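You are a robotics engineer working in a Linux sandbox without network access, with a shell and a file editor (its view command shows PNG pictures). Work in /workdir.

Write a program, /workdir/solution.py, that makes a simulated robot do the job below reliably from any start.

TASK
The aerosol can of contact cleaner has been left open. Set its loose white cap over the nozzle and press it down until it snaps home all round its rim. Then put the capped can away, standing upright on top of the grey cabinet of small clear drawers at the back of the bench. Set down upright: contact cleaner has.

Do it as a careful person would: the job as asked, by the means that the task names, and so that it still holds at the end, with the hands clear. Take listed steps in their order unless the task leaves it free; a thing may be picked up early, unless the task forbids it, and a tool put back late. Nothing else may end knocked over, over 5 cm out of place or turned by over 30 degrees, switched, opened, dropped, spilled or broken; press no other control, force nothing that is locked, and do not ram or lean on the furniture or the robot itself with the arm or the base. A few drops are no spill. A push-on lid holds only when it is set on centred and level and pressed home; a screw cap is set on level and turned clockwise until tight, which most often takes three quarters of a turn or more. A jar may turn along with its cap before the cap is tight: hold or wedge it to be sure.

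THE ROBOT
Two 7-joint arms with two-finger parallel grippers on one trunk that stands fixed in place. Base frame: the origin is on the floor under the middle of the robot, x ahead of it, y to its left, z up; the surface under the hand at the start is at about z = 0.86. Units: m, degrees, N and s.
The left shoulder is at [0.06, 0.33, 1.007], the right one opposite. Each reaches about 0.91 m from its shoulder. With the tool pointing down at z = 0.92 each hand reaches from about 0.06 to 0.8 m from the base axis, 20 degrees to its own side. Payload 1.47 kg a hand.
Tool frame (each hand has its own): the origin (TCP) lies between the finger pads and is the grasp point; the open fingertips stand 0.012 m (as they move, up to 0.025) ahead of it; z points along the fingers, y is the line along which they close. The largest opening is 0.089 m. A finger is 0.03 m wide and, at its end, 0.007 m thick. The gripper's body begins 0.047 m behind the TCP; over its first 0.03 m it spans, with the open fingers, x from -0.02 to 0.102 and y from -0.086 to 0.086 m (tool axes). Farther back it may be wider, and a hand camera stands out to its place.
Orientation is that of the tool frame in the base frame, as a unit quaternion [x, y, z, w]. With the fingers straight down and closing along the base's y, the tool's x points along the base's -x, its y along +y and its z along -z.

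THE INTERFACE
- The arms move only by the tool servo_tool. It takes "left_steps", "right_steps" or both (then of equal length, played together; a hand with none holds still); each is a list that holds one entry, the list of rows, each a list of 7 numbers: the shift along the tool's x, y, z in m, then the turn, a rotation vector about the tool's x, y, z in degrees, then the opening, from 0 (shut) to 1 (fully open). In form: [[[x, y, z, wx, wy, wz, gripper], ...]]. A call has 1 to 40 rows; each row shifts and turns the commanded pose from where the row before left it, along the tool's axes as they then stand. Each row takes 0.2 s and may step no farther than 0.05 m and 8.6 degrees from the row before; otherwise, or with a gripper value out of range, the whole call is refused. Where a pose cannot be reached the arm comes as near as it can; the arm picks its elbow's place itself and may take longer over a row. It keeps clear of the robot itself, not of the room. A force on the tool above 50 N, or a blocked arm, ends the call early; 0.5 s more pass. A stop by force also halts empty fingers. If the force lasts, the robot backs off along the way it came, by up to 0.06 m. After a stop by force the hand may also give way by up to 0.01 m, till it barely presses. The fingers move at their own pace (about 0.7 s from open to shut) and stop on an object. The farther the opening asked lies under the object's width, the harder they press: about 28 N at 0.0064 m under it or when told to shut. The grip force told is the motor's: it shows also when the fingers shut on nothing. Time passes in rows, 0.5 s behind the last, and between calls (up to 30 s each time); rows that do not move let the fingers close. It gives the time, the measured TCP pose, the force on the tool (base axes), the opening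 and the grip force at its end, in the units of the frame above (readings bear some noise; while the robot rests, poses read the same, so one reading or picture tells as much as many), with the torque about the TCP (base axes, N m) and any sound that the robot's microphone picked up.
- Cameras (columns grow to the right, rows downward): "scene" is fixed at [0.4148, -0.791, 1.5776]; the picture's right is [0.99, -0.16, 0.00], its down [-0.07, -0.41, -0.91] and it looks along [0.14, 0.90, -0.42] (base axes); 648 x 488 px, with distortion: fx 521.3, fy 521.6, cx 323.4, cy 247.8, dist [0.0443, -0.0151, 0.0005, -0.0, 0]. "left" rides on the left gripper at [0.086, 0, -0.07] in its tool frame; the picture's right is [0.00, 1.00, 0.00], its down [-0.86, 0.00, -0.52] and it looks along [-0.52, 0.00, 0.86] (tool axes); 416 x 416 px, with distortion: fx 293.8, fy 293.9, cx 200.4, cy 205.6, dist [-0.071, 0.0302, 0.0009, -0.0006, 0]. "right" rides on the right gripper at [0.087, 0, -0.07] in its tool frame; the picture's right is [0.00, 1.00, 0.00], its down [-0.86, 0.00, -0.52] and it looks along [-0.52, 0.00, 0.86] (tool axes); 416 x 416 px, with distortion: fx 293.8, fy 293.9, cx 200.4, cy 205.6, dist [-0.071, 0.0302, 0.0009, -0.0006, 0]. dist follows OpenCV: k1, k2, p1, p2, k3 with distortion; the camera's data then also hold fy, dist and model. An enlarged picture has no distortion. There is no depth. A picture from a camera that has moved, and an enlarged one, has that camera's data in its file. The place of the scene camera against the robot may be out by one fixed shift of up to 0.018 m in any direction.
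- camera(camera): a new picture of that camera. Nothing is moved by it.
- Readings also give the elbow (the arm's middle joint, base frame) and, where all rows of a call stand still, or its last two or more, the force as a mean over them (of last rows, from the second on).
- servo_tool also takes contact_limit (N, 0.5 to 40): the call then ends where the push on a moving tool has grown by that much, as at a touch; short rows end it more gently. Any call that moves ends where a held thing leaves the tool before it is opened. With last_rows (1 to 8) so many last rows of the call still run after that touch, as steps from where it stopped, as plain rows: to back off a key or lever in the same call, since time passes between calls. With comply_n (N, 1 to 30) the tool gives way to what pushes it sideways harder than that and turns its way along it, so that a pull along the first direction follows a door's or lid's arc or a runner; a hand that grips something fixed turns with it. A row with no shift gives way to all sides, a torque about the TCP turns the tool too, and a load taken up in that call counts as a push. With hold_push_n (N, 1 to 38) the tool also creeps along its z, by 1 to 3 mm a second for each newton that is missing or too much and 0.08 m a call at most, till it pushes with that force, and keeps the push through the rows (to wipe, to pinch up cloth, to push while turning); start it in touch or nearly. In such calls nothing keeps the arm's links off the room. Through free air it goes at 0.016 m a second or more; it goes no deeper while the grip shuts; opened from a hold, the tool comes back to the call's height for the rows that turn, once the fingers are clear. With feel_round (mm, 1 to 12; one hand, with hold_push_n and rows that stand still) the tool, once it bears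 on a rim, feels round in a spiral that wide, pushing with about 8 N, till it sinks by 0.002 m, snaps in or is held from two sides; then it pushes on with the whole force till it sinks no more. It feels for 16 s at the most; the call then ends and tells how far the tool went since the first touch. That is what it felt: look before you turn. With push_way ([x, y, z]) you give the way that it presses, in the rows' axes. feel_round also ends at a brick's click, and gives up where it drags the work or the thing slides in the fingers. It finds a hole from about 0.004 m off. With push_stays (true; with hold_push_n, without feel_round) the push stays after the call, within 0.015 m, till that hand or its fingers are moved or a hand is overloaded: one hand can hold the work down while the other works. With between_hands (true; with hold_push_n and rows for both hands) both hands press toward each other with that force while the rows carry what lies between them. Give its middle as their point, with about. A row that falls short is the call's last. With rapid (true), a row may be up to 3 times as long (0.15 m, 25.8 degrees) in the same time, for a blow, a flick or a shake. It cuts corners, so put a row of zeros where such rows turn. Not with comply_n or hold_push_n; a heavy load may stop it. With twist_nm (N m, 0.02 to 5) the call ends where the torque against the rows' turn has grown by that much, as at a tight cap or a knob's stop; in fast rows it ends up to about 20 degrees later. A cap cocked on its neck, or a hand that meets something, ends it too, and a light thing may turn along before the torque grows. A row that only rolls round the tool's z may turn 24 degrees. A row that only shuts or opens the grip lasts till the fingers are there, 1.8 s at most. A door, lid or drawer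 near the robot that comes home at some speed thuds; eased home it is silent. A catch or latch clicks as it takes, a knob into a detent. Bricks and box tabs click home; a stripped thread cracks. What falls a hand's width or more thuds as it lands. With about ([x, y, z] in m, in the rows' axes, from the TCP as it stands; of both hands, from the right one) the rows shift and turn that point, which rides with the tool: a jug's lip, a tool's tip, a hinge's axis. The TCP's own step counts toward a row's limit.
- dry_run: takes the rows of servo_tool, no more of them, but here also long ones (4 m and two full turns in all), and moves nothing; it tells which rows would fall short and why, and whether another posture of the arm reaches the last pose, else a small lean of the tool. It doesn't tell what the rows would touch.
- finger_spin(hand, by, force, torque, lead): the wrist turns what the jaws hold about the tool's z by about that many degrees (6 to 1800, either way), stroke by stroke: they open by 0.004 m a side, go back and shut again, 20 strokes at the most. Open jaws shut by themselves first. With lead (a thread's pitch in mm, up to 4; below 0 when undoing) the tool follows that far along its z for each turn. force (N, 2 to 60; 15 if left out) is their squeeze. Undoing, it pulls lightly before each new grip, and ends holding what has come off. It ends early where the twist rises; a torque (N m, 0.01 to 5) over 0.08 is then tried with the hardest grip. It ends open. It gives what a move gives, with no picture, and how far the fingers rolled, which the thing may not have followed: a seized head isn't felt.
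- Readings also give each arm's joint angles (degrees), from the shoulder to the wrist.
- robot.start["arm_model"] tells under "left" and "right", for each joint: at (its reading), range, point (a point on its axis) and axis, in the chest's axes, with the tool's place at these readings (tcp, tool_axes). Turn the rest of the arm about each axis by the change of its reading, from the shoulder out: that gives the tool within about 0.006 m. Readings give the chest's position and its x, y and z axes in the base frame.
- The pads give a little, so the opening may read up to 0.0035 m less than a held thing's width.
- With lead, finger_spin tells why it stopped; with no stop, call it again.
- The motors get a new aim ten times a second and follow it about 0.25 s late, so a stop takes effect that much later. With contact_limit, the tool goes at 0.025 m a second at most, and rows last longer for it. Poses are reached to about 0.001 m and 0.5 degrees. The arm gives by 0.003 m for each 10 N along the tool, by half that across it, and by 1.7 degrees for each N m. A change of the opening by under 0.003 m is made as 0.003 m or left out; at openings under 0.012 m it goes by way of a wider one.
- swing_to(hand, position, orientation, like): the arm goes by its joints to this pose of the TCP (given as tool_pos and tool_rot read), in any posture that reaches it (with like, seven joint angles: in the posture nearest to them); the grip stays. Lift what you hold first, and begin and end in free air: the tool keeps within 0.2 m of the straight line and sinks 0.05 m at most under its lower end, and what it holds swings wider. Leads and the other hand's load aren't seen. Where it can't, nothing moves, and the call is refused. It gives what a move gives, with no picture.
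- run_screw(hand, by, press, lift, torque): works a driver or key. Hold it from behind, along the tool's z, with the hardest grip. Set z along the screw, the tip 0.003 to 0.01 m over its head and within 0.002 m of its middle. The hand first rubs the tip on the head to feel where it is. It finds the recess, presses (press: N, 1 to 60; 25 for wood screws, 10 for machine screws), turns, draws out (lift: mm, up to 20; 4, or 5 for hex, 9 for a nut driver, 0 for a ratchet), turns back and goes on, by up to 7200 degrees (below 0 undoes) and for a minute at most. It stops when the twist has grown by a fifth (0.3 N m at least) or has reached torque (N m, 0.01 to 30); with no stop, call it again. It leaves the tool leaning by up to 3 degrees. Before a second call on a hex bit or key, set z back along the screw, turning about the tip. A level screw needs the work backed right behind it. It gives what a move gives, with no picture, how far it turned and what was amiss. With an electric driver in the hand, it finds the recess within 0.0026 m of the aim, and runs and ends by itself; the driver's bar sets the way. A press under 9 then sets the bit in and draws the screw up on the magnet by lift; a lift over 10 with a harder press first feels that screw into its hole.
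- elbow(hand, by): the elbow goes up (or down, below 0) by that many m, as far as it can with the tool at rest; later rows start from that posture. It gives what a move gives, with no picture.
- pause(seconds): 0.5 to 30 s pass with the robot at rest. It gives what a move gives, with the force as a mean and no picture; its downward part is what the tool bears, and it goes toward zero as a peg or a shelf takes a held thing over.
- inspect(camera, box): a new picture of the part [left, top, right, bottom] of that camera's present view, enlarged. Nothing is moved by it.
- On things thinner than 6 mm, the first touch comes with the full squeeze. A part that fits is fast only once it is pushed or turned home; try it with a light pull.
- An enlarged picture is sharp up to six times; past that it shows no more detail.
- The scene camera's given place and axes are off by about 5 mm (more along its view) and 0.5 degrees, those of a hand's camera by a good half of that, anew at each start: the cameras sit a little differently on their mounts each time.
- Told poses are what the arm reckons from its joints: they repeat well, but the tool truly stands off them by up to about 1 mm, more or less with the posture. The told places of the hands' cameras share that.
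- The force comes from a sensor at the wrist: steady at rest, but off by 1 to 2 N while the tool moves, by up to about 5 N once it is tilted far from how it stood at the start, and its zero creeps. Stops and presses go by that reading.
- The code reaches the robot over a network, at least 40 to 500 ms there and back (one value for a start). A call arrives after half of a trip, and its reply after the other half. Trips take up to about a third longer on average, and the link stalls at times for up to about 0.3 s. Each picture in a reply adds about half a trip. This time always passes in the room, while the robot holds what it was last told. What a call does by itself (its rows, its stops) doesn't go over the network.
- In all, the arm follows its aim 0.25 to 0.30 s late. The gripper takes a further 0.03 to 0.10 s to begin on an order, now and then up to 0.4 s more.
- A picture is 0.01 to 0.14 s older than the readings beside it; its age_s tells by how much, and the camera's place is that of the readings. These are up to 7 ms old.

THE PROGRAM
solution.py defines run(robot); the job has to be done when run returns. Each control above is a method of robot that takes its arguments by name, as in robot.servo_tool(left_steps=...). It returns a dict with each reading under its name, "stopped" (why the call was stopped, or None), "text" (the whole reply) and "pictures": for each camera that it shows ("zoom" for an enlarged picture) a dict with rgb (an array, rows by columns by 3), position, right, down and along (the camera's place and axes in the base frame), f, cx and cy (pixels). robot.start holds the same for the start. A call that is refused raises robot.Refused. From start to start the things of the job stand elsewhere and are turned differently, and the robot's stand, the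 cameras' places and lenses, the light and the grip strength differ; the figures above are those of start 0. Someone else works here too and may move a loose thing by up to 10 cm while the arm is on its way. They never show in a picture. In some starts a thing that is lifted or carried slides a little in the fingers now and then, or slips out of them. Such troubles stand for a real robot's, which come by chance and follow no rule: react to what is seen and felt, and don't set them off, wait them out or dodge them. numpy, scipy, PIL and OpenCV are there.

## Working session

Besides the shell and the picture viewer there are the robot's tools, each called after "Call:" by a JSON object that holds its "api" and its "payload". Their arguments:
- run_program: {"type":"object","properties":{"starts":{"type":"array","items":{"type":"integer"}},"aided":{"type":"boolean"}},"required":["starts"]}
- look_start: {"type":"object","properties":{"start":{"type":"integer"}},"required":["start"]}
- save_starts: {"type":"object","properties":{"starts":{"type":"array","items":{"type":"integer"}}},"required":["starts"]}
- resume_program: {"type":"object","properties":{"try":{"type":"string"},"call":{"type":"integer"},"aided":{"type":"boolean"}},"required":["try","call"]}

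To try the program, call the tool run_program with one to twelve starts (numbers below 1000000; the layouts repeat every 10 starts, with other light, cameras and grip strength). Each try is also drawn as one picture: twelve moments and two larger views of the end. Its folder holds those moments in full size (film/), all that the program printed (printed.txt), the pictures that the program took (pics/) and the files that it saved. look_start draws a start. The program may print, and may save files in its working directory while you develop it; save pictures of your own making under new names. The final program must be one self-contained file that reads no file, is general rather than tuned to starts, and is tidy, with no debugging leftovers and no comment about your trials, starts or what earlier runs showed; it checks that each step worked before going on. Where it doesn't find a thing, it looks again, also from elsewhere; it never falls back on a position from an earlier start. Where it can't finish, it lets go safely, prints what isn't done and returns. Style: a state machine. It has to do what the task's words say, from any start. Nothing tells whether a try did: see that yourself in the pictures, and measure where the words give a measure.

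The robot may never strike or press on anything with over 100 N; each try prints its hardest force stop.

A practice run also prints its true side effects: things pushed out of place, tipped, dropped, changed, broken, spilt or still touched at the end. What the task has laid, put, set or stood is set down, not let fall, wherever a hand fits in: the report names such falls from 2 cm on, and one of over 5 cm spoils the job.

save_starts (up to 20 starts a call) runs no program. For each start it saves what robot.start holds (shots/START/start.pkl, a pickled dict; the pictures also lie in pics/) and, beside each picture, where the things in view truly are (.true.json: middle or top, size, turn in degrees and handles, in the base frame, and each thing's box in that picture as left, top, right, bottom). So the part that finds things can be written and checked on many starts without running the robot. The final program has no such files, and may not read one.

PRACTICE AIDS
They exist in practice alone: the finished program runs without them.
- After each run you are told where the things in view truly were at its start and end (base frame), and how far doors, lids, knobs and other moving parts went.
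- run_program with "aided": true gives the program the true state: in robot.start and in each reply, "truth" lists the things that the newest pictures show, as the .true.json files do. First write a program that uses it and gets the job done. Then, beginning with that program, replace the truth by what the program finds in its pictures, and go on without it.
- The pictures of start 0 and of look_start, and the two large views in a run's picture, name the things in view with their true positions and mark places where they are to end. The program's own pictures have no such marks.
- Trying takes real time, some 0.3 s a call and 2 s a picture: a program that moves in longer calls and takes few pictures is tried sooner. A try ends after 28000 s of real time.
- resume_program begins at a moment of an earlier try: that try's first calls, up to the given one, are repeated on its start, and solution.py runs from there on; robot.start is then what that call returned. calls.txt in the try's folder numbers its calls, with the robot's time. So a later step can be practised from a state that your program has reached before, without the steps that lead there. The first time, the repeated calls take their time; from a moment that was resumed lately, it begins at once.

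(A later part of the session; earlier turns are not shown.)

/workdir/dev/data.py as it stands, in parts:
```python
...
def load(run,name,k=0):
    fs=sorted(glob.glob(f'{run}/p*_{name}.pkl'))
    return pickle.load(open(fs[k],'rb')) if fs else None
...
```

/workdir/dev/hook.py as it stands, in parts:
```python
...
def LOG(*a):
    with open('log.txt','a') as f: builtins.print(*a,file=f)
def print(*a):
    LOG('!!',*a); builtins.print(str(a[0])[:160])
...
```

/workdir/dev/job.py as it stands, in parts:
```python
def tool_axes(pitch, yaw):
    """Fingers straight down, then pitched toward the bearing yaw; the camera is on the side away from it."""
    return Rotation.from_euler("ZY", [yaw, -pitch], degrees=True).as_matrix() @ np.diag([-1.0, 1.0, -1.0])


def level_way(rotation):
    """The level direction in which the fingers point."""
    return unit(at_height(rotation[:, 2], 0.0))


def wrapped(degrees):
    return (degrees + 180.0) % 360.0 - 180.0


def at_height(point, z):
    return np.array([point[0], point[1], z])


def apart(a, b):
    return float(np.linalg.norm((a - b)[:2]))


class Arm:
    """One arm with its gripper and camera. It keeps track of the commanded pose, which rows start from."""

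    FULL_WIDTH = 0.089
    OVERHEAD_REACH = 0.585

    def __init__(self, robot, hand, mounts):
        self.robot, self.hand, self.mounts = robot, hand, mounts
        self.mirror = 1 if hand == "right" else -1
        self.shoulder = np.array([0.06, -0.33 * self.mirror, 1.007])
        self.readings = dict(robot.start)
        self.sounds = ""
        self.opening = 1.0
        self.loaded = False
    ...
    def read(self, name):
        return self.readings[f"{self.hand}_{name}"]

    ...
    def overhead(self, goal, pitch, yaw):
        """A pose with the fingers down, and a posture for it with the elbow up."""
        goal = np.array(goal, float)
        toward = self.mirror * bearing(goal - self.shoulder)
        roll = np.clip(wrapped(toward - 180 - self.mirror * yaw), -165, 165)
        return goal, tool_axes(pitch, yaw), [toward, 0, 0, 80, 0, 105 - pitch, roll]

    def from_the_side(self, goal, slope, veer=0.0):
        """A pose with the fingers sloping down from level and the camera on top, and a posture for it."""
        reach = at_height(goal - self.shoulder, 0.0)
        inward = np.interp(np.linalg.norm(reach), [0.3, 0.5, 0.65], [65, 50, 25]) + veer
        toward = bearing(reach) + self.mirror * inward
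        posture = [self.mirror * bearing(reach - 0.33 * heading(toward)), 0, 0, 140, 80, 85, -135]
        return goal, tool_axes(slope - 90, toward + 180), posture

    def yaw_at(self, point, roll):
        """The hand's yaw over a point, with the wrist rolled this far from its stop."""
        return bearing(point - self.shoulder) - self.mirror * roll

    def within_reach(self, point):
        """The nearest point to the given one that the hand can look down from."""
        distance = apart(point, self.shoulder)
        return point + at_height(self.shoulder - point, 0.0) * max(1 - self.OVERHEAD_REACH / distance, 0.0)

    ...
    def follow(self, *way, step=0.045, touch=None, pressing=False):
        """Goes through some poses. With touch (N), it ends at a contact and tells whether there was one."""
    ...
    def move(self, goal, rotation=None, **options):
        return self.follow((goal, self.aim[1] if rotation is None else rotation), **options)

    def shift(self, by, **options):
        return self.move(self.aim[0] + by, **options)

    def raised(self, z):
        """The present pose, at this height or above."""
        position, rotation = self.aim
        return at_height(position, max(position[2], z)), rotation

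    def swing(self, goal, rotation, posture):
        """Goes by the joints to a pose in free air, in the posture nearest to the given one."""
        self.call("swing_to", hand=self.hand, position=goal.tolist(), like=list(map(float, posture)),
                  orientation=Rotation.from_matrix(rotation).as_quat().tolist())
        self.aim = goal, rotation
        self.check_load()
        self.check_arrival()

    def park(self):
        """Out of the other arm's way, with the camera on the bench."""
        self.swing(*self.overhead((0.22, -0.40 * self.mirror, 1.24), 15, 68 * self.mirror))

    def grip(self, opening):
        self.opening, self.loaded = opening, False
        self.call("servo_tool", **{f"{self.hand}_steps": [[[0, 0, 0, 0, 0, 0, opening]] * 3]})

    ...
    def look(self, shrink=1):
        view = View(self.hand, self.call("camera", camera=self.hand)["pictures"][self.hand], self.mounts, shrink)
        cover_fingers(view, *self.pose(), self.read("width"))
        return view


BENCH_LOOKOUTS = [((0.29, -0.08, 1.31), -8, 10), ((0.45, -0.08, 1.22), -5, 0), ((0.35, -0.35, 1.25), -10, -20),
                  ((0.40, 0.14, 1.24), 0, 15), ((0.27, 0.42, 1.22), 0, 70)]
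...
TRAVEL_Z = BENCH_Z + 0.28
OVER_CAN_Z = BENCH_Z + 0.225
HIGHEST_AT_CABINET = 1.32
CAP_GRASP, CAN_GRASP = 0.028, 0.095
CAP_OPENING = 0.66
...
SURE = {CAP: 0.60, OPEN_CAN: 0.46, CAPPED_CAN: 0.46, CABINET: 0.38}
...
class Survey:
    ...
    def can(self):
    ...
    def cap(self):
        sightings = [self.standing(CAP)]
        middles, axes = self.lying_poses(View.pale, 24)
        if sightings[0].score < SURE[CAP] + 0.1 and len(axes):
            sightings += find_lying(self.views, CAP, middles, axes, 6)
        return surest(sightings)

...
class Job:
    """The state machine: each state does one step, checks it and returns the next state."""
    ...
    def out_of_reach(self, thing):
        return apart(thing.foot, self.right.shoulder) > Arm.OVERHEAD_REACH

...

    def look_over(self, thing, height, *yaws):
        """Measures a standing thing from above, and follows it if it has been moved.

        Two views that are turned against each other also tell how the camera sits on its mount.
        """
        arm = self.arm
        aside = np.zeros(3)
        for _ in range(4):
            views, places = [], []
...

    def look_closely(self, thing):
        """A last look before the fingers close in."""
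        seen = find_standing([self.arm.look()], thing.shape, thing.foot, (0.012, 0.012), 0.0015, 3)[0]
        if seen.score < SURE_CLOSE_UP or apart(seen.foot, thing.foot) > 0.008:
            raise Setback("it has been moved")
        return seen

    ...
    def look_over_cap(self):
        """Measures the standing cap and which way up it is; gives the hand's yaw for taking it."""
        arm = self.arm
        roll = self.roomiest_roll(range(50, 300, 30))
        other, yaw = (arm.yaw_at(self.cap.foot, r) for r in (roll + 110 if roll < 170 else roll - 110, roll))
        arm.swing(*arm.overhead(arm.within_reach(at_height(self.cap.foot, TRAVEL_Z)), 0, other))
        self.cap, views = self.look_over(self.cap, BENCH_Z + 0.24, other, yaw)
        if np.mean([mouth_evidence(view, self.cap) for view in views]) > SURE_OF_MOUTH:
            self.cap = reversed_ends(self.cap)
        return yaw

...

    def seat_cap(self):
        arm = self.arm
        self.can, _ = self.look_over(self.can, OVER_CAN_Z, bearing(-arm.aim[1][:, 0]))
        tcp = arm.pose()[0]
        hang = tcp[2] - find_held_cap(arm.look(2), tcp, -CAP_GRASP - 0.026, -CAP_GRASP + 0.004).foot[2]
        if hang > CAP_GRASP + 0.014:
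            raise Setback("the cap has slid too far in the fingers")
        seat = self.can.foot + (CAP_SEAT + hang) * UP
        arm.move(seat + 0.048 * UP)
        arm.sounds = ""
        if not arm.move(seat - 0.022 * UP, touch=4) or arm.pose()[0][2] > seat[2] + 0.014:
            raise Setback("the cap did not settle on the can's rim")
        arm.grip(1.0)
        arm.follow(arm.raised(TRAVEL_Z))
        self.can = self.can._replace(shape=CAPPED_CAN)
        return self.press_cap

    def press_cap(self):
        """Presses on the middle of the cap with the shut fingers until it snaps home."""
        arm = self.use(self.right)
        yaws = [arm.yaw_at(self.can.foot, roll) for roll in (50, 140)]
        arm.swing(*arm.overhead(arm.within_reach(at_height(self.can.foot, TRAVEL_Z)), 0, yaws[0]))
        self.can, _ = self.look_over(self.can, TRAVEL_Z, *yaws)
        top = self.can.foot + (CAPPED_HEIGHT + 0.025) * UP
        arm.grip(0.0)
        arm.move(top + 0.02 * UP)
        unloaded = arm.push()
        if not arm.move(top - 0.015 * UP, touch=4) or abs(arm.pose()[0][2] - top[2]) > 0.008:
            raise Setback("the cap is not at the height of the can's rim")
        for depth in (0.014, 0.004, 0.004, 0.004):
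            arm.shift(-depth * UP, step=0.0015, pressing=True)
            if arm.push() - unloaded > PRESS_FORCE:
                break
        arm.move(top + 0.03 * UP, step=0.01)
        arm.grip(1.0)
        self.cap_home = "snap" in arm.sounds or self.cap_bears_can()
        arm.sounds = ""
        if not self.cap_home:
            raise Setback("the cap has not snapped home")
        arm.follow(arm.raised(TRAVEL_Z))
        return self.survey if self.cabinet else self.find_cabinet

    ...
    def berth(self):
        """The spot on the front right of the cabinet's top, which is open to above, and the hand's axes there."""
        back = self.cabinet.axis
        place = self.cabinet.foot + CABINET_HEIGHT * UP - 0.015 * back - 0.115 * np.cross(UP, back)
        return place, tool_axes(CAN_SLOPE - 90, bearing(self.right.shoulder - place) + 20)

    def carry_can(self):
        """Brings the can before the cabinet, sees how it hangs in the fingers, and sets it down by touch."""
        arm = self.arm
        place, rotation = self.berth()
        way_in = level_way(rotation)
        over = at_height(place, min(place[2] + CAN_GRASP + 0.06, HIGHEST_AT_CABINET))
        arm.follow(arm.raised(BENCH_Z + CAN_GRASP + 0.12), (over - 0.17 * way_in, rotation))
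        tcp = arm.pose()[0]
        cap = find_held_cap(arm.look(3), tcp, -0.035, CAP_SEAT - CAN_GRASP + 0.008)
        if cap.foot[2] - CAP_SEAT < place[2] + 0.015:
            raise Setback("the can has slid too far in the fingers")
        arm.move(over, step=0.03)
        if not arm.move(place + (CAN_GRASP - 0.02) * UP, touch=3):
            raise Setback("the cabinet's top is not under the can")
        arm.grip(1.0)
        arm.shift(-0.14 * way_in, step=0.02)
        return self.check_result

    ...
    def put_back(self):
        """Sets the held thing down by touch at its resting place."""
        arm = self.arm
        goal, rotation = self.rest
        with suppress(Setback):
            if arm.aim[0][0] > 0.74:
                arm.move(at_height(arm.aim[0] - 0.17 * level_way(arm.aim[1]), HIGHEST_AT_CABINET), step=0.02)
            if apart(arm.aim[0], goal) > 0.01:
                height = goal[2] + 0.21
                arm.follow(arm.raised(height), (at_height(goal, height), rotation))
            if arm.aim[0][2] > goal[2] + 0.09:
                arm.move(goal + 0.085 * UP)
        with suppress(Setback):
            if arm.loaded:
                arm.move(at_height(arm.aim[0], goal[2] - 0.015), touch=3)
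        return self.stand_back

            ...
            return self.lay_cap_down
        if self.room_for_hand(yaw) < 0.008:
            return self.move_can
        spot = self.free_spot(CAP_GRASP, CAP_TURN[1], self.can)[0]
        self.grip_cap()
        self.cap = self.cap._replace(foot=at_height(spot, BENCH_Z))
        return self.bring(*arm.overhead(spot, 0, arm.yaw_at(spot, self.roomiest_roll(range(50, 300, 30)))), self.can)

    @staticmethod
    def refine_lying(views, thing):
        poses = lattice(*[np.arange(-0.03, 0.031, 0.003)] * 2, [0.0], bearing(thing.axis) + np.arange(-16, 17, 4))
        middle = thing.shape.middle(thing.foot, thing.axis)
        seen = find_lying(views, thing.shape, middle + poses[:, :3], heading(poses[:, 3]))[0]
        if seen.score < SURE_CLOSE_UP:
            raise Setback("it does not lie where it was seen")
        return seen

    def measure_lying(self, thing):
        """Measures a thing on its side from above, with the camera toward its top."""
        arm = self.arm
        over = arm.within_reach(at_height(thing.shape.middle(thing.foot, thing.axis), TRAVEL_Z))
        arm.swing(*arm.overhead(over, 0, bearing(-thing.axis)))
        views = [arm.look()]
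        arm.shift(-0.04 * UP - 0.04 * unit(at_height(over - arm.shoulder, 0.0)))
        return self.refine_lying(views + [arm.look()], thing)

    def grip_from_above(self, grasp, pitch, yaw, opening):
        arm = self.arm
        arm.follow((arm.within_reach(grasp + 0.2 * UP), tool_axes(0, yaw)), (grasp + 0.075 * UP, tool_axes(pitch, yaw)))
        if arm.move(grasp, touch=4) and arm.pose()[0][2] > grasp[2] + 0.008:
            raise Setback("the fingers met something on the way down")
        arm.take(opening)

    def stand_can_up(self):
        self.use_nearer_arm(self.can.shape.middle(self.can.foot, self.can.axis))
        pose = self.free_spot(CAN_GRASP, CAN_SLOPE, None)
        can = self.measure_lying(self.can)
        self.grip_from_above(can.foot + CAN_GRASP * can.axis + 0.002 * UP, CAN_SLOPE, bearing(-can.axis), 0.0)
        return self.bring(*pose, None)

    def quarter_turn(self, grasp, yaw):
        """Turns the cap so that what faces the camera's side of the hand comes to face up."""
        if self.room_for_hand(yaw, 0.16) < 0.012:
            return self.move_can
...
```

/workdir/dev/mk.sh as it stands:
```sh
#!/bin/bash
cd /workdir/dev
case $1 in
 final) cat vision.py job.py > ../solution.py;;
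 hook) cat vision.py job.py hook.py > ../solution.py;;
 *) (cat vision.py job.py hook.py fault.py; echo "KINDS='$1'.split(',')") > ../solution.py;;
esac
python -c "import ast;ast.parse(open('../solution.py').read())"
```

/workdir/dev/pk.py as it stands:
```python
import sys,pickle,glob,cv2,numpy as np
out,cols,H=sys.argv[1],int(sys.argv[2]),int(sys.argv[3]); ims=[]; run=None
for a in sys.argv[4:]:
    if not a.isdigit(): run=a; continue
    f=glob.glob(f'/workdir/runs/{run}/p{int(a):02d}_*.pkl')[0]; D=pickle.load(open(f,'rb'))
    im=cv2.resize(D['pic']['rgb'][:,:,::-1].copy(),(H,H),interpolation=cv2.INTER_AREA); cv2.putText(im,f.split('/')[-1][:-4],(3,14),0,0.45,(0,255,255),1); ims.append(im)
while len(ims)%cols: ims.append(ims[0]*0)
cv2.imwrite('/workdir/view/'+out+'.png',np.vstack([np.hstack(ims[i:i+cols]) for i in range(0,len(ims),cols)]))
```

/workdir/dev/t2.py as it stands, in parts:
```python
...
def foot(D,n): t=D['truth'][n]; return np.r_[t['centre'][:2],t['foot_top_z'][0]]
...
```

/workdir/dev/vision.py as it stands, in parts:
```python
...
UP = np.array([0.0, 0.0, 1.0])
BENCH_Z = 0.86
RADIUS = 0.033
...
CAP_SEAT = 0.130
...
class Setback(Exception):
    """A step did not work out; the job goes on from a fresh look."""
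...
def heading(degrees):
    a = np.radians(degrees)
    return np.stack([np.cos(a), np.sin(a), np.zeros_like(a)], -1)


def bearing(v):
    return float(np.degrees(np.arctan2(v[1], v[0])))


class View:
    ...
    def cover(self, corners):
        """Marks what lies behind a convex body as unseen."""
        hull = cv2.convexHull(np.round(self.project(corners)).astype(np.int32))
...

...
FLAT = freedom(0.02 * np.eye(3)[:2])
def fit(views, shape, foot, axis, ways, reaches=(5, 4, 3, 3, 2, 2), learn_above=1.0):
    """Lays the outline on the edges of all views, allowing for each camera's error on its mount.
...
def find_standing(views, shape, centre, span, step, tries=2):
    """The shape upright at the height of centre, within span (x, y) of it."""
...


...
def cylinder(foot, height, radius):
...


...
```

View /workdir/runs/013_start33/film.png

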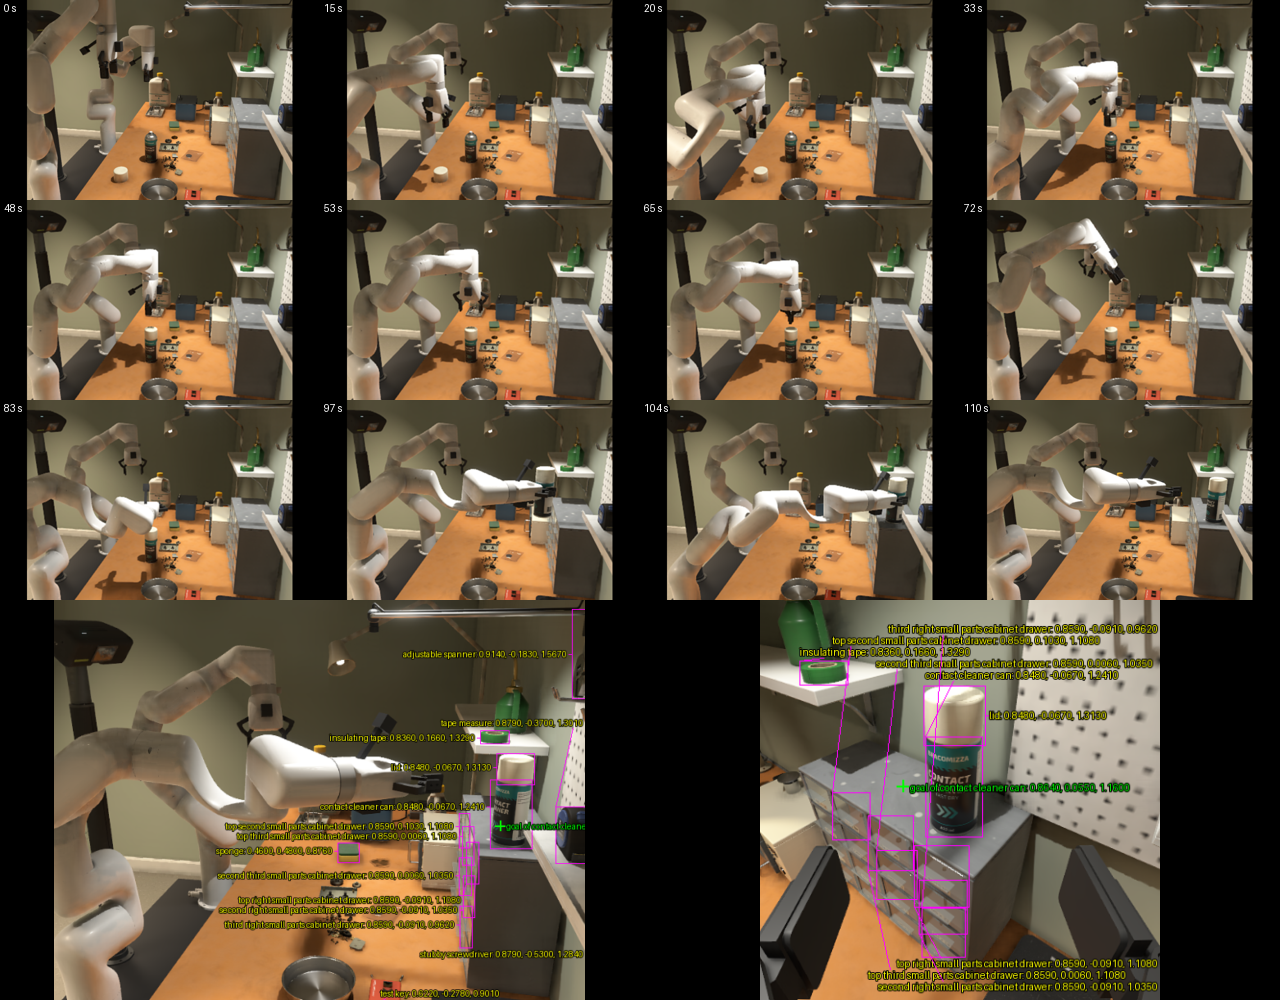

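```bash
cd /workdir; for s in 30 33 35 36 39; do echo $s; grep -E "swing r|servo r" runs/013_start$s/log.txt | head -11 | sed -E 's/ F=.* q=/ /' | cut -c1-100; grep -A4 "== seat_cap" runs/013_start$s/log.txt | grep see; done
```

```text
30
 7s swing r [ 0.2904 -0.0798  1.3095] [  55    2  -12   52    6  133 -143] 
 13s swing r [ 0.2889 -0.1189  1.1399] [ 77 -34 -22 116 -12  96  -6] 
 15s servo r [ 0.2894 -0.1192  1.0997] [ 76 -35 -22 124 -13  90  -5] 
 19s servo r [ 0.2898 -0.1194  1.0997] [106 -47 -38 122 -27  97 -99] 
 21s servo r [ 0.2895 -0.1212  0.9698] [104 -52 -48 143 -36  80 -96] 
 23s servo r [ 0.2894 -0.1199  0.9702] [104 -51 -48 143 -36  80 -96] 
 27s servo r [ 0.2894 -0.1198  0.8887] [104 -47 -58 152 -43  66 -95] 
 29s servo r [ 0.2895 -0.1197  0.8892] [104 -48 -58 152 -43  66 -95] 
 32s servo r [0.3732 0.0252 1.0855] [ 140  -13  -83   98  -13   84 -114] 
 34s servo r [0.4533 0.015  1.0851] [ 163  -23 -105   85  -23   88 -116] 
 37s servo r [0.3755 0.0235 1.0701] [ 136  -11  -81  101  -11   81 -116] 
  see open 1 [0.3745 0.0242 0.86  ] [0. 0. 1.] [0.38, 0.21, 0.2] 0.2s
33
 7s swing r [ 0.29   -0.0802  1.3106] [  32    2   12   52    6  133 -143] 
 15s swing r [ 0.2878 -0.1202  1.1399] [ 78 -34 -22 116 -12  96  -5] 
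 16s servo r [ 0.2882 -0.1202  1.1003] [ 76 -36 -23 124 -13  90  -5] 
 20s servo r [ 0.2873 -0.1205  1.1001] [107 -48 -38 122 -28  98 -98] 
 22s servo r [ 0.2903 -0.1201  0.9704] [104 -52 -48 143 -36  80 -96] 
 24s servo r [ 0.2903 -0.1201  0.9704] [104 -52 -48 143 -37  80 -96] 
 28s servo r [ 0.2901 -0.1197  0.8883] [104 -48 -59 152 -44  66 -94] 
 30s servo r [ 0.2901 -0.1196  0.8892] [105 -48 -58 152 -44  66 -94] 
 33s servo r [0.3901 0.0596 1.0861] [ 165  -21 -101   89  -21   87 -108] 
 35s servo r [0.4713 0.0489 1.0851] [ 176  -33 -109   74  -31   94 -112] 
 38s servo r [0.3941 0.0596 1.0678] [ 164  -24  -98   91  -24   86 -106] 
  see open 1 [0.3954 0.0594 0.86  ] [0. 0. 1.] [0.4, 0.23, 0.17] 0.2s
35
 7s swing r [ 0.2896 -0.0808  1.3109] [  42    2    2   52    6  133 -143] 
 13s swing r [ 0.2915 -0.1187  1.1404] [ 77 -33 -22 115 -12  96  -6] 
 14s servo r [ 0.2924 -0.1194  1.0998] [ 75 -35 -23 123 -13  90  -6] 
 18s servo r [ 0.2918 -0.1191  1.1002] [106 -47 -38 122 -28  97 -99] 
 19s servo r [ 0.2909 -0.1191  0.9701] [103 -50 -48 143 -36  79 -96] 
 20s servo r [ 0.2907 -0.1193  0.9703] [103 -51 -48 143 -36  79 -96] 
 24s servo r [ 0.2902 -0.1197  0.8887] [103 -47 -58 152 -43  65 -95] 
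 26s servo r [ 0.29   -0.1198  0.889 ] [103 -47 -58 152 -43  65 -95] 
 28s servo r [0.3807 0.0436 1.086 ] [ 156  -13  -98   94  -13   84 -113] 
 30s servo r [0.3799 0.0417 1.0681] [ 153  -13  -96   98  -13   81 -113] 
 33s servo r [0.38   0.0416 1.0197] [ 153  -14  -97  105  -14   74 -112] STOP
  see open 1 [0.3804 0.0412 0.86  ] [0. 0. 1.] [0.43, 0.21, 0.17] 0.2s
36
 6s swing r [ 0.2903 -0.0794  1.3104] [  42    2    2   51    6  133 -143] 
 12s swing r [ 0.285  -0.174   1.1401] [ 58 -38 -14 120  -9  98  -9] 
 13s servo r [ 0.2847 -0.1736  1.0992] [ 57 -41 -14 129  -9  91  -8] 
 17s servo r [ 0.2849 -0.173   1.1001] [  90  -51  -31  127  -24   98 -100] 
 18s servo r [ 0.2896 -0.1709  0.9704] [ 88 -54 -41 148 -32  80 -98] 
 19s servo r [ 0.29   -0.1694  0.9707] [ 88 -54 -41 148 -32  80 -98] 
 23s servo r [ 0.29   -0.1694  0.8885] [ 87 -50 -50 157 -40  66 -97] 
 25s servo r [ 0.2899 -0.1694  0.8887] [ 87 -50 -50 157 -40  66 -97] 
 27s servo r [ 0.2334 -0.0098  1.0858] [102 -27 -31 119 -14  85 -90] 
 29s servo r [ 0.3107 -0.0313  1.0854] [  99  -23  -39  114  -14   84 -101] 
 30s servo r [ 0.2376 -0.0081  1.0676] [101 -26 -32 121 -14  82 -91] 
  see open 1 [ 0.2391 -0.0083  0.86  ] [0. 0. 1.] [0.39, 0.19, 0.18] 0.2s
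39
 6s swing r [ 0.2903 -0.0796  1.31  ] [  45    2   -2   52    6  133 -143] 
 12s swing r [ 0.2885 -0.1185  1.1395] [ 78 -34 -23 116 -13  96  -6] 
 14s servo r [ 0.2887 -0.1184  1.0998] [ 76 -36 -23 124 -13  90  -5] 
 18s servo r [ 0.2889 -0.1183  1.1002] [107 -48 -39 122 -28  97 -98] 
 20s servo r [ 0.2894 -0.1204  0.9703] [104 -52 -48 143 -36  80 -96] 
 21s servo r [ 0.2899 -0.1194  0.97  ] [104 -52 -48 143 -36  80 -96] 
 26s servo r [ 0.2901 -0.1189  0.8887] [104 -48 -58 152 -44  66 -95] 
 28s servo r [ 0.2901 -0.119   0.8889] [104 -48 -58 152 -44  66 -95] 
 30s servo r [0.3516 0.0623 1.0855] [ 159  -10  -99   95  -10   84 -112] 
 32s servo r [0.431  0.0523 1.0854] [ 172  -24 -110   82  -22   89 -112] 
 35s servo r [0.3534 0.0613 1.0663] [ 156  -16  -93   98  -16   82 -108] 
  see open 1 [0.3529 0.0609 0.86  ] [0. 0. 1.] [0.31, 0.2, 0.18] 0.2s
```

```bash
cd /workdir/dev; python pk.py a 4 380 013_start33 6 7 8 17 013_start30 6 7 013_start35 6 013_start39 6
```

```text
(no output)
```

View /workdir/view/a.png

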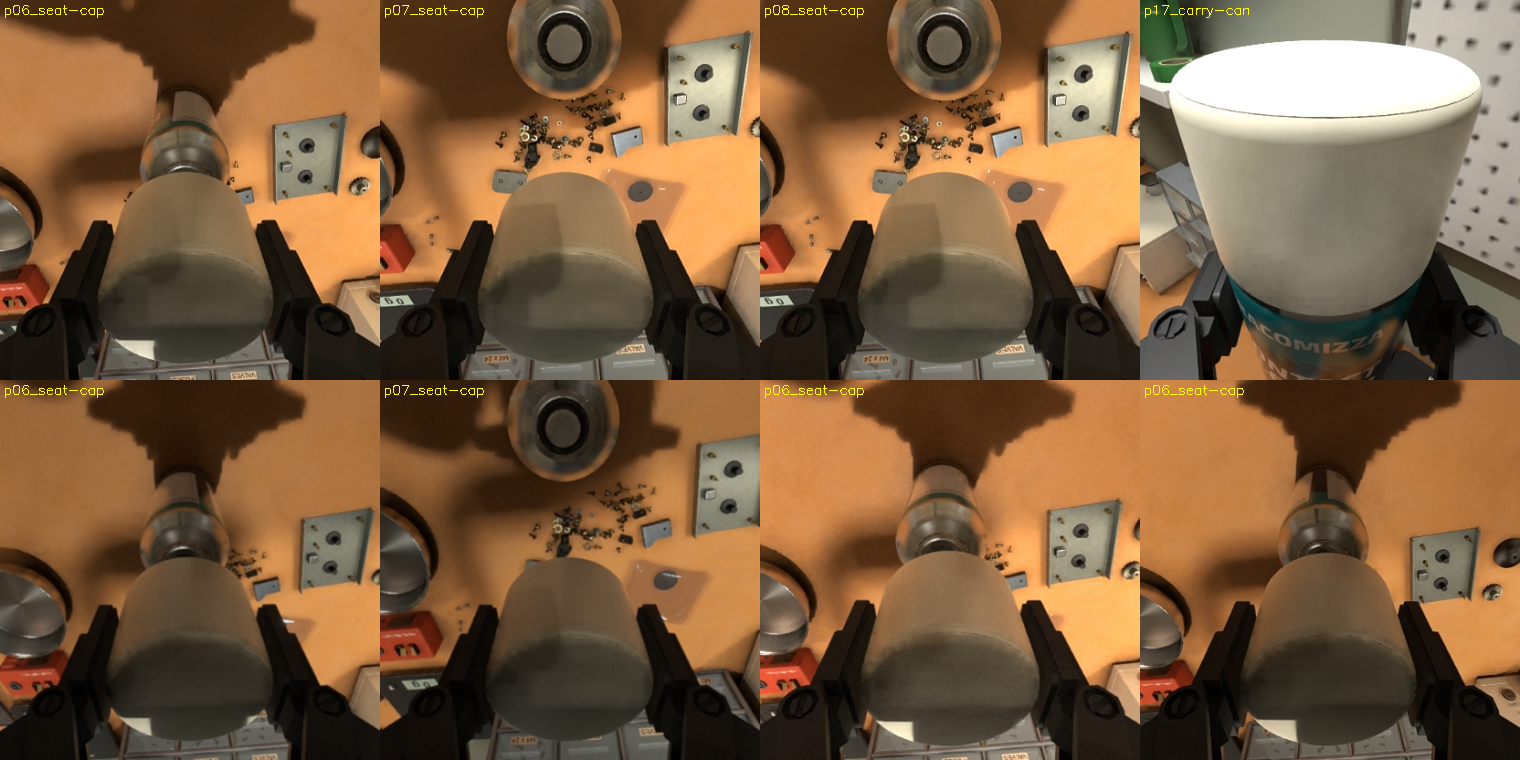

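```bash
cd /workdir/dev; cat > k7.py <<'E'
import pickle,numpy as np,kin
exec(open('vision.py').read()+open('job.py').read())
st=pickle.load(open('../shots/0/start.pkl','rb')); A=kin.Arm(st,'right')
SH=np.array([0.06,-0.33,1.007])
for y in (0.105-0.115,0.105-0.13,0.055-0.115,0.055-0.08):
  for x in (0.84,0.85,0.86):
    o=[]
    for veer in (0,10,20,30):
        best=None
        for z in np.arange(1.25,1.42,0.005):
            p=np.array([x,y,z]); R=tool_axes(5-90,bearing(SH-p)+veer)
            r=A.ik(p,R,[14,44,8,39,54,23,-60],200)
            if r is None: break
            best=(round(z,3),int(r[5]))
        o.append(f'{veer}:{best[0] if best else None}')
    print(round(y,3),x,*o)
for z in (0.89,1.14,1.24,1.31):
  for d in (0.2,0.3,0.4,0.5,0.58):
    p=at_height(SH+d*heading(45.),z); r=A.ik(p,tool_axes(0,0),[45,-20 if d<0.45 else 20,0,100,0,90,-135])
    print(z,d,None if r is None else r.round())
E
python k7.py
```

```text
-0.01 0.84 0:1.33 10:1.325 20:1.305 30:1.275
-0.01 0.85 0:1.305 10:1.3 20:1.285 30:1.25
-0.01 0.86 0:1.285 10:1.28 20:1.26 30:None
-0.025 0.84 0:1.34 10:1.335 20:1.32 30:1.285
-0.025 0.85 0:1.32 10:1.315 20:1.3 30:1.265
-0.025 0.86 0:1.295 10:1.295 20:1.275 30:None
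-0.06 0.84 0:1.365 10:1.36 20:1.345 30:1.315
-0.06 0.85 0:1.345 10:1.34 20:1.325 30:1.295
-0.06 0.86 0:1.325 10:1.32 20:1.305 30:1.27
-0.025 0.84 0:1.34 10:1.335 20:1.32 30:1.285
-0.025 0.85 0:1.32 10:1.315 20:1.3 30:1.265
-0.025 0.86 0:1.295 10:1.295 20:1.275 30:None
0.89 0.2 [  45.  -58.   -0.  172.   -0.   66. -135.]
0.89 0.3 [  45.  -28.   -0.  157.   -0.   51. -135.]
0.89 0.4 [  45.   -7.   -0.  138.    0.   49. -135.]
0.89 0.5 [  45.   11.    0.  117.    0.   52. -135.]
0.89 0.58 [  45.   25.    0.   97.    0.   58. -135.]
1.14 0.2 [  45.  -50.   -0.  127.   -0.  103. -135.]
1.14 0.3 [  45.  -32.   -0.  118.   -0.   94. -135.]
1.14 0.4 [  45.  -13.   -0.  103.   -0.   91. -135.]
1.14 0.5 [  45.    7.   -0.   80.    0.   93. -135.]
1.14 0.58 [  45.   28.   -0.   50.    0.  102. -135.]
1.24 0.2 [  45.  -40.   -0.  104.   -0.  116. -135.]
1.24 0.3 [  45.  -24.   -0.   94.   -0.  110. -135.]
1.24 0.4 [  45.   -6.   -0.   77.    0.  109. -135.]
1.24 0.5 [  45.   21.   -0.   42.    0.  117. -135.]
1.24 0.58 None
1.31 0.2 [  45.  -30.   -0.   83.   -0.  127. -135.]
1.31 0.3 [  45.  -14.   -0.   71.   -0.  123. -135.]
1.31 0.4 [  45.    9.   -0.   44.    0.  127. -135.]
1.31 0.5 None
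1.31 0.58 None
```

```bash
cd /workdir/dev; cat > ed.py <<'E'
class Ed:
    def __init__(s,f): s.f=f; s.s=open(f).read()
    def rep(s,a,b,n=1):
        assert s.s.count(a)>=1,a
        if n==1: assert s.s.count(a)==1,a
        s.s=s.s.replace(a,b); open(s.f,'w').write(s.s)
    def between(s,a,b,new):
        i=s.s.index(a); j=s.s.index(b,i); s.s=s.s[:i]+new+s.s[j:]; open(s.f,'w').write(s.s)
E
python - <<'E'
from ed import Ed
e=Ed('job.py'); rep,between=e.rep,e.between
between('''        goal = np.array(goal, float)
        toward = self.mirror''','    def from_the_side','''        goal, rotation = np.array(goal, float), tool_axes(pitch, yaw)
        wrist = goal - 0.25 * rotation[:, 2] - self.shoulder
        toward, distance = self.mirror * bearing(wrist), np.linalg.norm(wrist[:2])
        lean, bend = 200 * distance + 70 * wrist[2] - 120, 280 - 200 * distance - 270 * wrist[2]
        roll = np.clip(wrapped(toward - 180 - self.mirror * yaw), -165, 165)
        return goal, rotation, [toward, lean, 0, bend, 0, 100, roll]

''')
rep('    OVERHEAD_REACH = 0.585\n','')
rep('''        distance = apart(point, self.shoulder)
        return point + at_height(self.shoulder - point, 0.0) * max(1 - self.OVERHEAD_REACH / distance, 0.0)''','''        reach = np.interp(point[2], [0.9, 1.0, 1.14], [0.685, 0.655, 0.585])
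        return point + at_height(self.shoulder - point, 0.0) * max(1 - reach / apart(point, self.shoulder), 0.0)''')
rep('''        return apart(thing.foot, self.right.shoulder) > Arm.OVERHEAD_REACH''','''        return apart(thing.foot, self.right.within_reach(at_height(thing.foot, TRAVEL_Z))) > 0''')
between('    def look_over(self','    def look_closely','''    @staticmethod
    def spot_nearby(view, thing):
        seen = find_standing([view], thing.shape, thing.foot, (0.12, 0.12), 0.003, 3)[0]
        return seen if seen.score > SURE[thing.shape] - 0.05 else None

    def look_over(self, thing, *yaws):
        """Measures a standing thing from above, and follows it if it has been moved.

        The two views are turned against each other, so they also tell how the camera sits on its mount.
        """
        arm = self.arm
        for _ in range(3):
            views, places = [], []
            for yaw in yaws:
                arm.swing(*arm.overhead(arm.within_reach(at_height(thing.foot, TRAVEL_Z)), 0, yaw))
                views.append(arm.look())
                thing = self.spot_nearby(views[-1], thing)
                if not thing:
                    raise Setback("it is not where it was seen")
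                places.append(thing.foot)
            if apart(*places) < 0.014:
                reaches = 14, 10, 8, 6, 4, 3, 2, 2
                seen = fit(views, thing.shape, np.mean(places, 0), UP, FLAT, reaches, SURE[thing.shape])
                if seen.score > SURE[thing.shape] - 0.05:
                    return seen, views
        raise Setback("the views of it do not agree")

''')
rep('''        arm.swing(*arm.overhead(arm.within_reach(at_height(self.cap.foot, TRAVEL_Z)), 0, other))
        self.cap, views = self.look_over(self.cap, BENCH_Z + 0.24, other, yaw)''','''        self.cap, views = self.look_over(self.cap, other, yaw)''')
rep('''        yaws = [arm.yaw_at(self.can.foot, roll) for roll in (50, 140)]
        arm.swing(*arm.overhead(arm.within_reach(at_height(self.can.foot, TRAVEL_Z)), 0, yaws[0]))
        self.can, _ = self.look_over(self.can, TRAVEL_Z, *yaws)''','''        self.can, _ = self.look_over(self.can, arm.yaw_at(self.can.foot, 140), arm.yaw_at(self.can.foot, 50))''')
rep('''    def seat_cap(self):
        arm = self.arm
        self.can, _ = self.look_over(self.can, OVER_CAN_Z, bearing(-arm.aim[1][:, 0]))
''','''    def hover_over_can(self):
        """Brings the cap over the can, a little aside so that the camera sees past it, and measures the can."""
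        arm = self.arm
        rotation = arm.aim[1]
        for aside in (0.04, 0.04, 0.11, 0.04):
            over = arm.within_reach(at_height(self.can.foot - aside * rotation[:, 0], OVER_CAN_Z))
            arm.follow(arm.raised(OVER_CAN_Z), (over, rotation))
            view = arm.look()
            view.cover(cylinder(over - (CAP_GRASP + 0.001) * UP, 0.05, RADIUS + 0.001))
            expected, self.can = self.can, self.spot_nearby(view, self.can) or self.can
            if self.can is not expected and apart(self.can.foot, expected.foot) < 0.02:
                return
        raise Setback("the can is not where it was seen")

    def seat_cap(self):
        arm = self.arm
        self.hover_over_can()
''')
rep('''        arm.move(seat + 0.048 * UP)
''','''        arm.follow((at_height(seat, OVER_CAN_Z), arm.aim[1]), (seat + 0.048 * UP, arm.aim[1]))
''')
rep('''        over = at_height(place, min(place[2] + CAN_GRASP + 0.06, HIGHEST_AT_CABINET))
        arm.follow(arm.raised(BENCH_Z + CAN_GRASP + 0.12), (over - 0.17 * way_in, rotation))
''','''        for gap in (0.06, 0.05, 0.04, 0.03, 0.02):
            over = place + (CAN_GRASP + gap) * UP
            way = arm.raised(BENCH_Z + CAN_GRASP + 0.12), (over - 0.17 * way_in, rotation)
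            if arm.reaches(*way, (over + 0.005 * UP, rotation)):
                break
        else:
            raise Setback("the cabinet's top is out of reach")
        arm.follow(*way)
''')
rep("if cap.foot[2] - CAP_SEAT < place[2] + 0.015:","if cap.foot[2] - CAP_SEAT < place[2] + 0.012:")
rep("arm.move(at_height(arm.aim[0] - 0.17 * level_way(arm.aim[1]), HIGHEST_AT_CABINET), step=0.02)","arm.shift(0.02 * UP - 0.17 * level_way(arm.aim[1]), step=0.02)")
rep("HIGHEST_AT_CABINET = 1.32\n","")
E
./mk.sh hook
cat > fault.py <<'E'

# ---------------- staged troubles, for practice
import os, random
def _fault_run(robot):
    rnd=random.Random(int(robot.start['pictures']['scene']['rgb'].astype(int).sum())); kind=rnd.choice(KINDS); done=[]
    builtins.print('FAULT',kind); LOG('!! FAULT',kind)
    job=Job(robot); arm=job.right
    def let_go():
        robot.servo_tool(right_steps=[[[0,0,0,0,0,0,1.0]]*2+[[0,0,0,0,0,0,arm.opening]]*5])
    old={n:getattr(job,n) for n in('seat_cap','carry_can','take_cap','take_can','press_cap')}
    def seat_cap():
        if kind.startswith('cap') and not done:
            done.append(1); p=arm.aim[0]; yaw=arm.yaw_at(p,rnd.uniform(40,300)); arm.move(at_height(p,1.12))
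            if kind=='capnear':
                d=heading(rnd.uniform(-150,-30)); goal=job.can.foot+d*rnd.uniform(0.07,0.10)
                arm.swing(*arm.overhead(at_height(goal,1.14),22,bearing(-d))); arm.move(at_height(goal,0.905)); arm.grip(1.0); arm.shift(-0.2*arm.aim[1][:,2])
                raise Setback('staged')
            elif kind=='capside':
                yaw=arm.yaw_at(p,rnd.uniform(100,170)); arm.swing(*arm.overhead(at_height(p,1.14),0,yaw)); arm.move(at_height(p,1.0),tool_axes(-70,yaw)); let_go()
            elif kind=='capfar':
                goal=np.array([rnd.uniform(.2,.3),rnd.uniform(.25,.35),1.0]); yaw=-90
                job.left.swing(*job.left.overhead((0.1,0.6,1.25),0,0)); arm.swing(*arm.overhead(at_height(goal,1.14),rnd.choice([50,60]),70)); arm.move(at_height(goal,rnd.uniform(.93,1.0))); let_go(); arm.grip(1.0); arm.move(at_height(goal,1.2)); arm.swing(*arm.overhead(*BENCH_LOOKOUTS[0])); job.left.park(); raise Setback('staged')
            elif kind=='capover':
                arm.move(at_height(job.can.foot+heading(rnd.uniform(0,360))*rnd.uniform(0,0.045),1.085)); let_go()
            else:
                f=rnd.random(); arm.move(at_height(p*f+(1-f)*job.can.foot,1.085)); let_go()
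        if kind=='movecan' and not done:
            done.append(1); job.can=job.can._replace(foot=job.can.foot+heading(rnd.uniform(0,360))*rnd.uniform(0.04,0.1))
        return old['seat_cap']()
    def carry_can():
        if kind.startswith('can') and not done:
            done.append(1); place,R=job.berth(); a=arm.raised(1.075); b=place+0.155*UP-0.17*level_way(R)
            if kind=='canlow': arm.move(at_height(a[0],rnd.uniform(0.98,1.075)))
            else:
                f=rnd.random(); arm.follow(a,(a[0]+f*(b-a[0]),a[1])); LOG('!! drop at',arm.aim[0])
            let_go()
        return old['carry_can']()
    def take_can():
        global CAN_GRASP
        if kind=='slide' and not done:
            done.append(1); d=rnd.uniform(0.01,0.065); LOG('!! slide',d); CAN_GRASP+=d
            try: return old['take_can']()
            finally: CAN_GRASP-=d; job.rest=(job.rest[0]-d*UP,job.rest[1])
        return old['take_can']()
    def take_cap():
        if kind=='movecap' and not done:
            done.append(1); job.cap=job.cap._replace(foot=job.cap.foot+heading(rnd.uniform(0,360))*rnd.uniform(0.04,0.1))
        return old['take_cap']()
    for f in(seat_cap,carry_can,take_can,take_cap): setattr(job,f.__name__,f)
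    job.run()
run=_fault_run
E
./mk.sh cap,capside,capover,capnear
```

```text
(no output)
```

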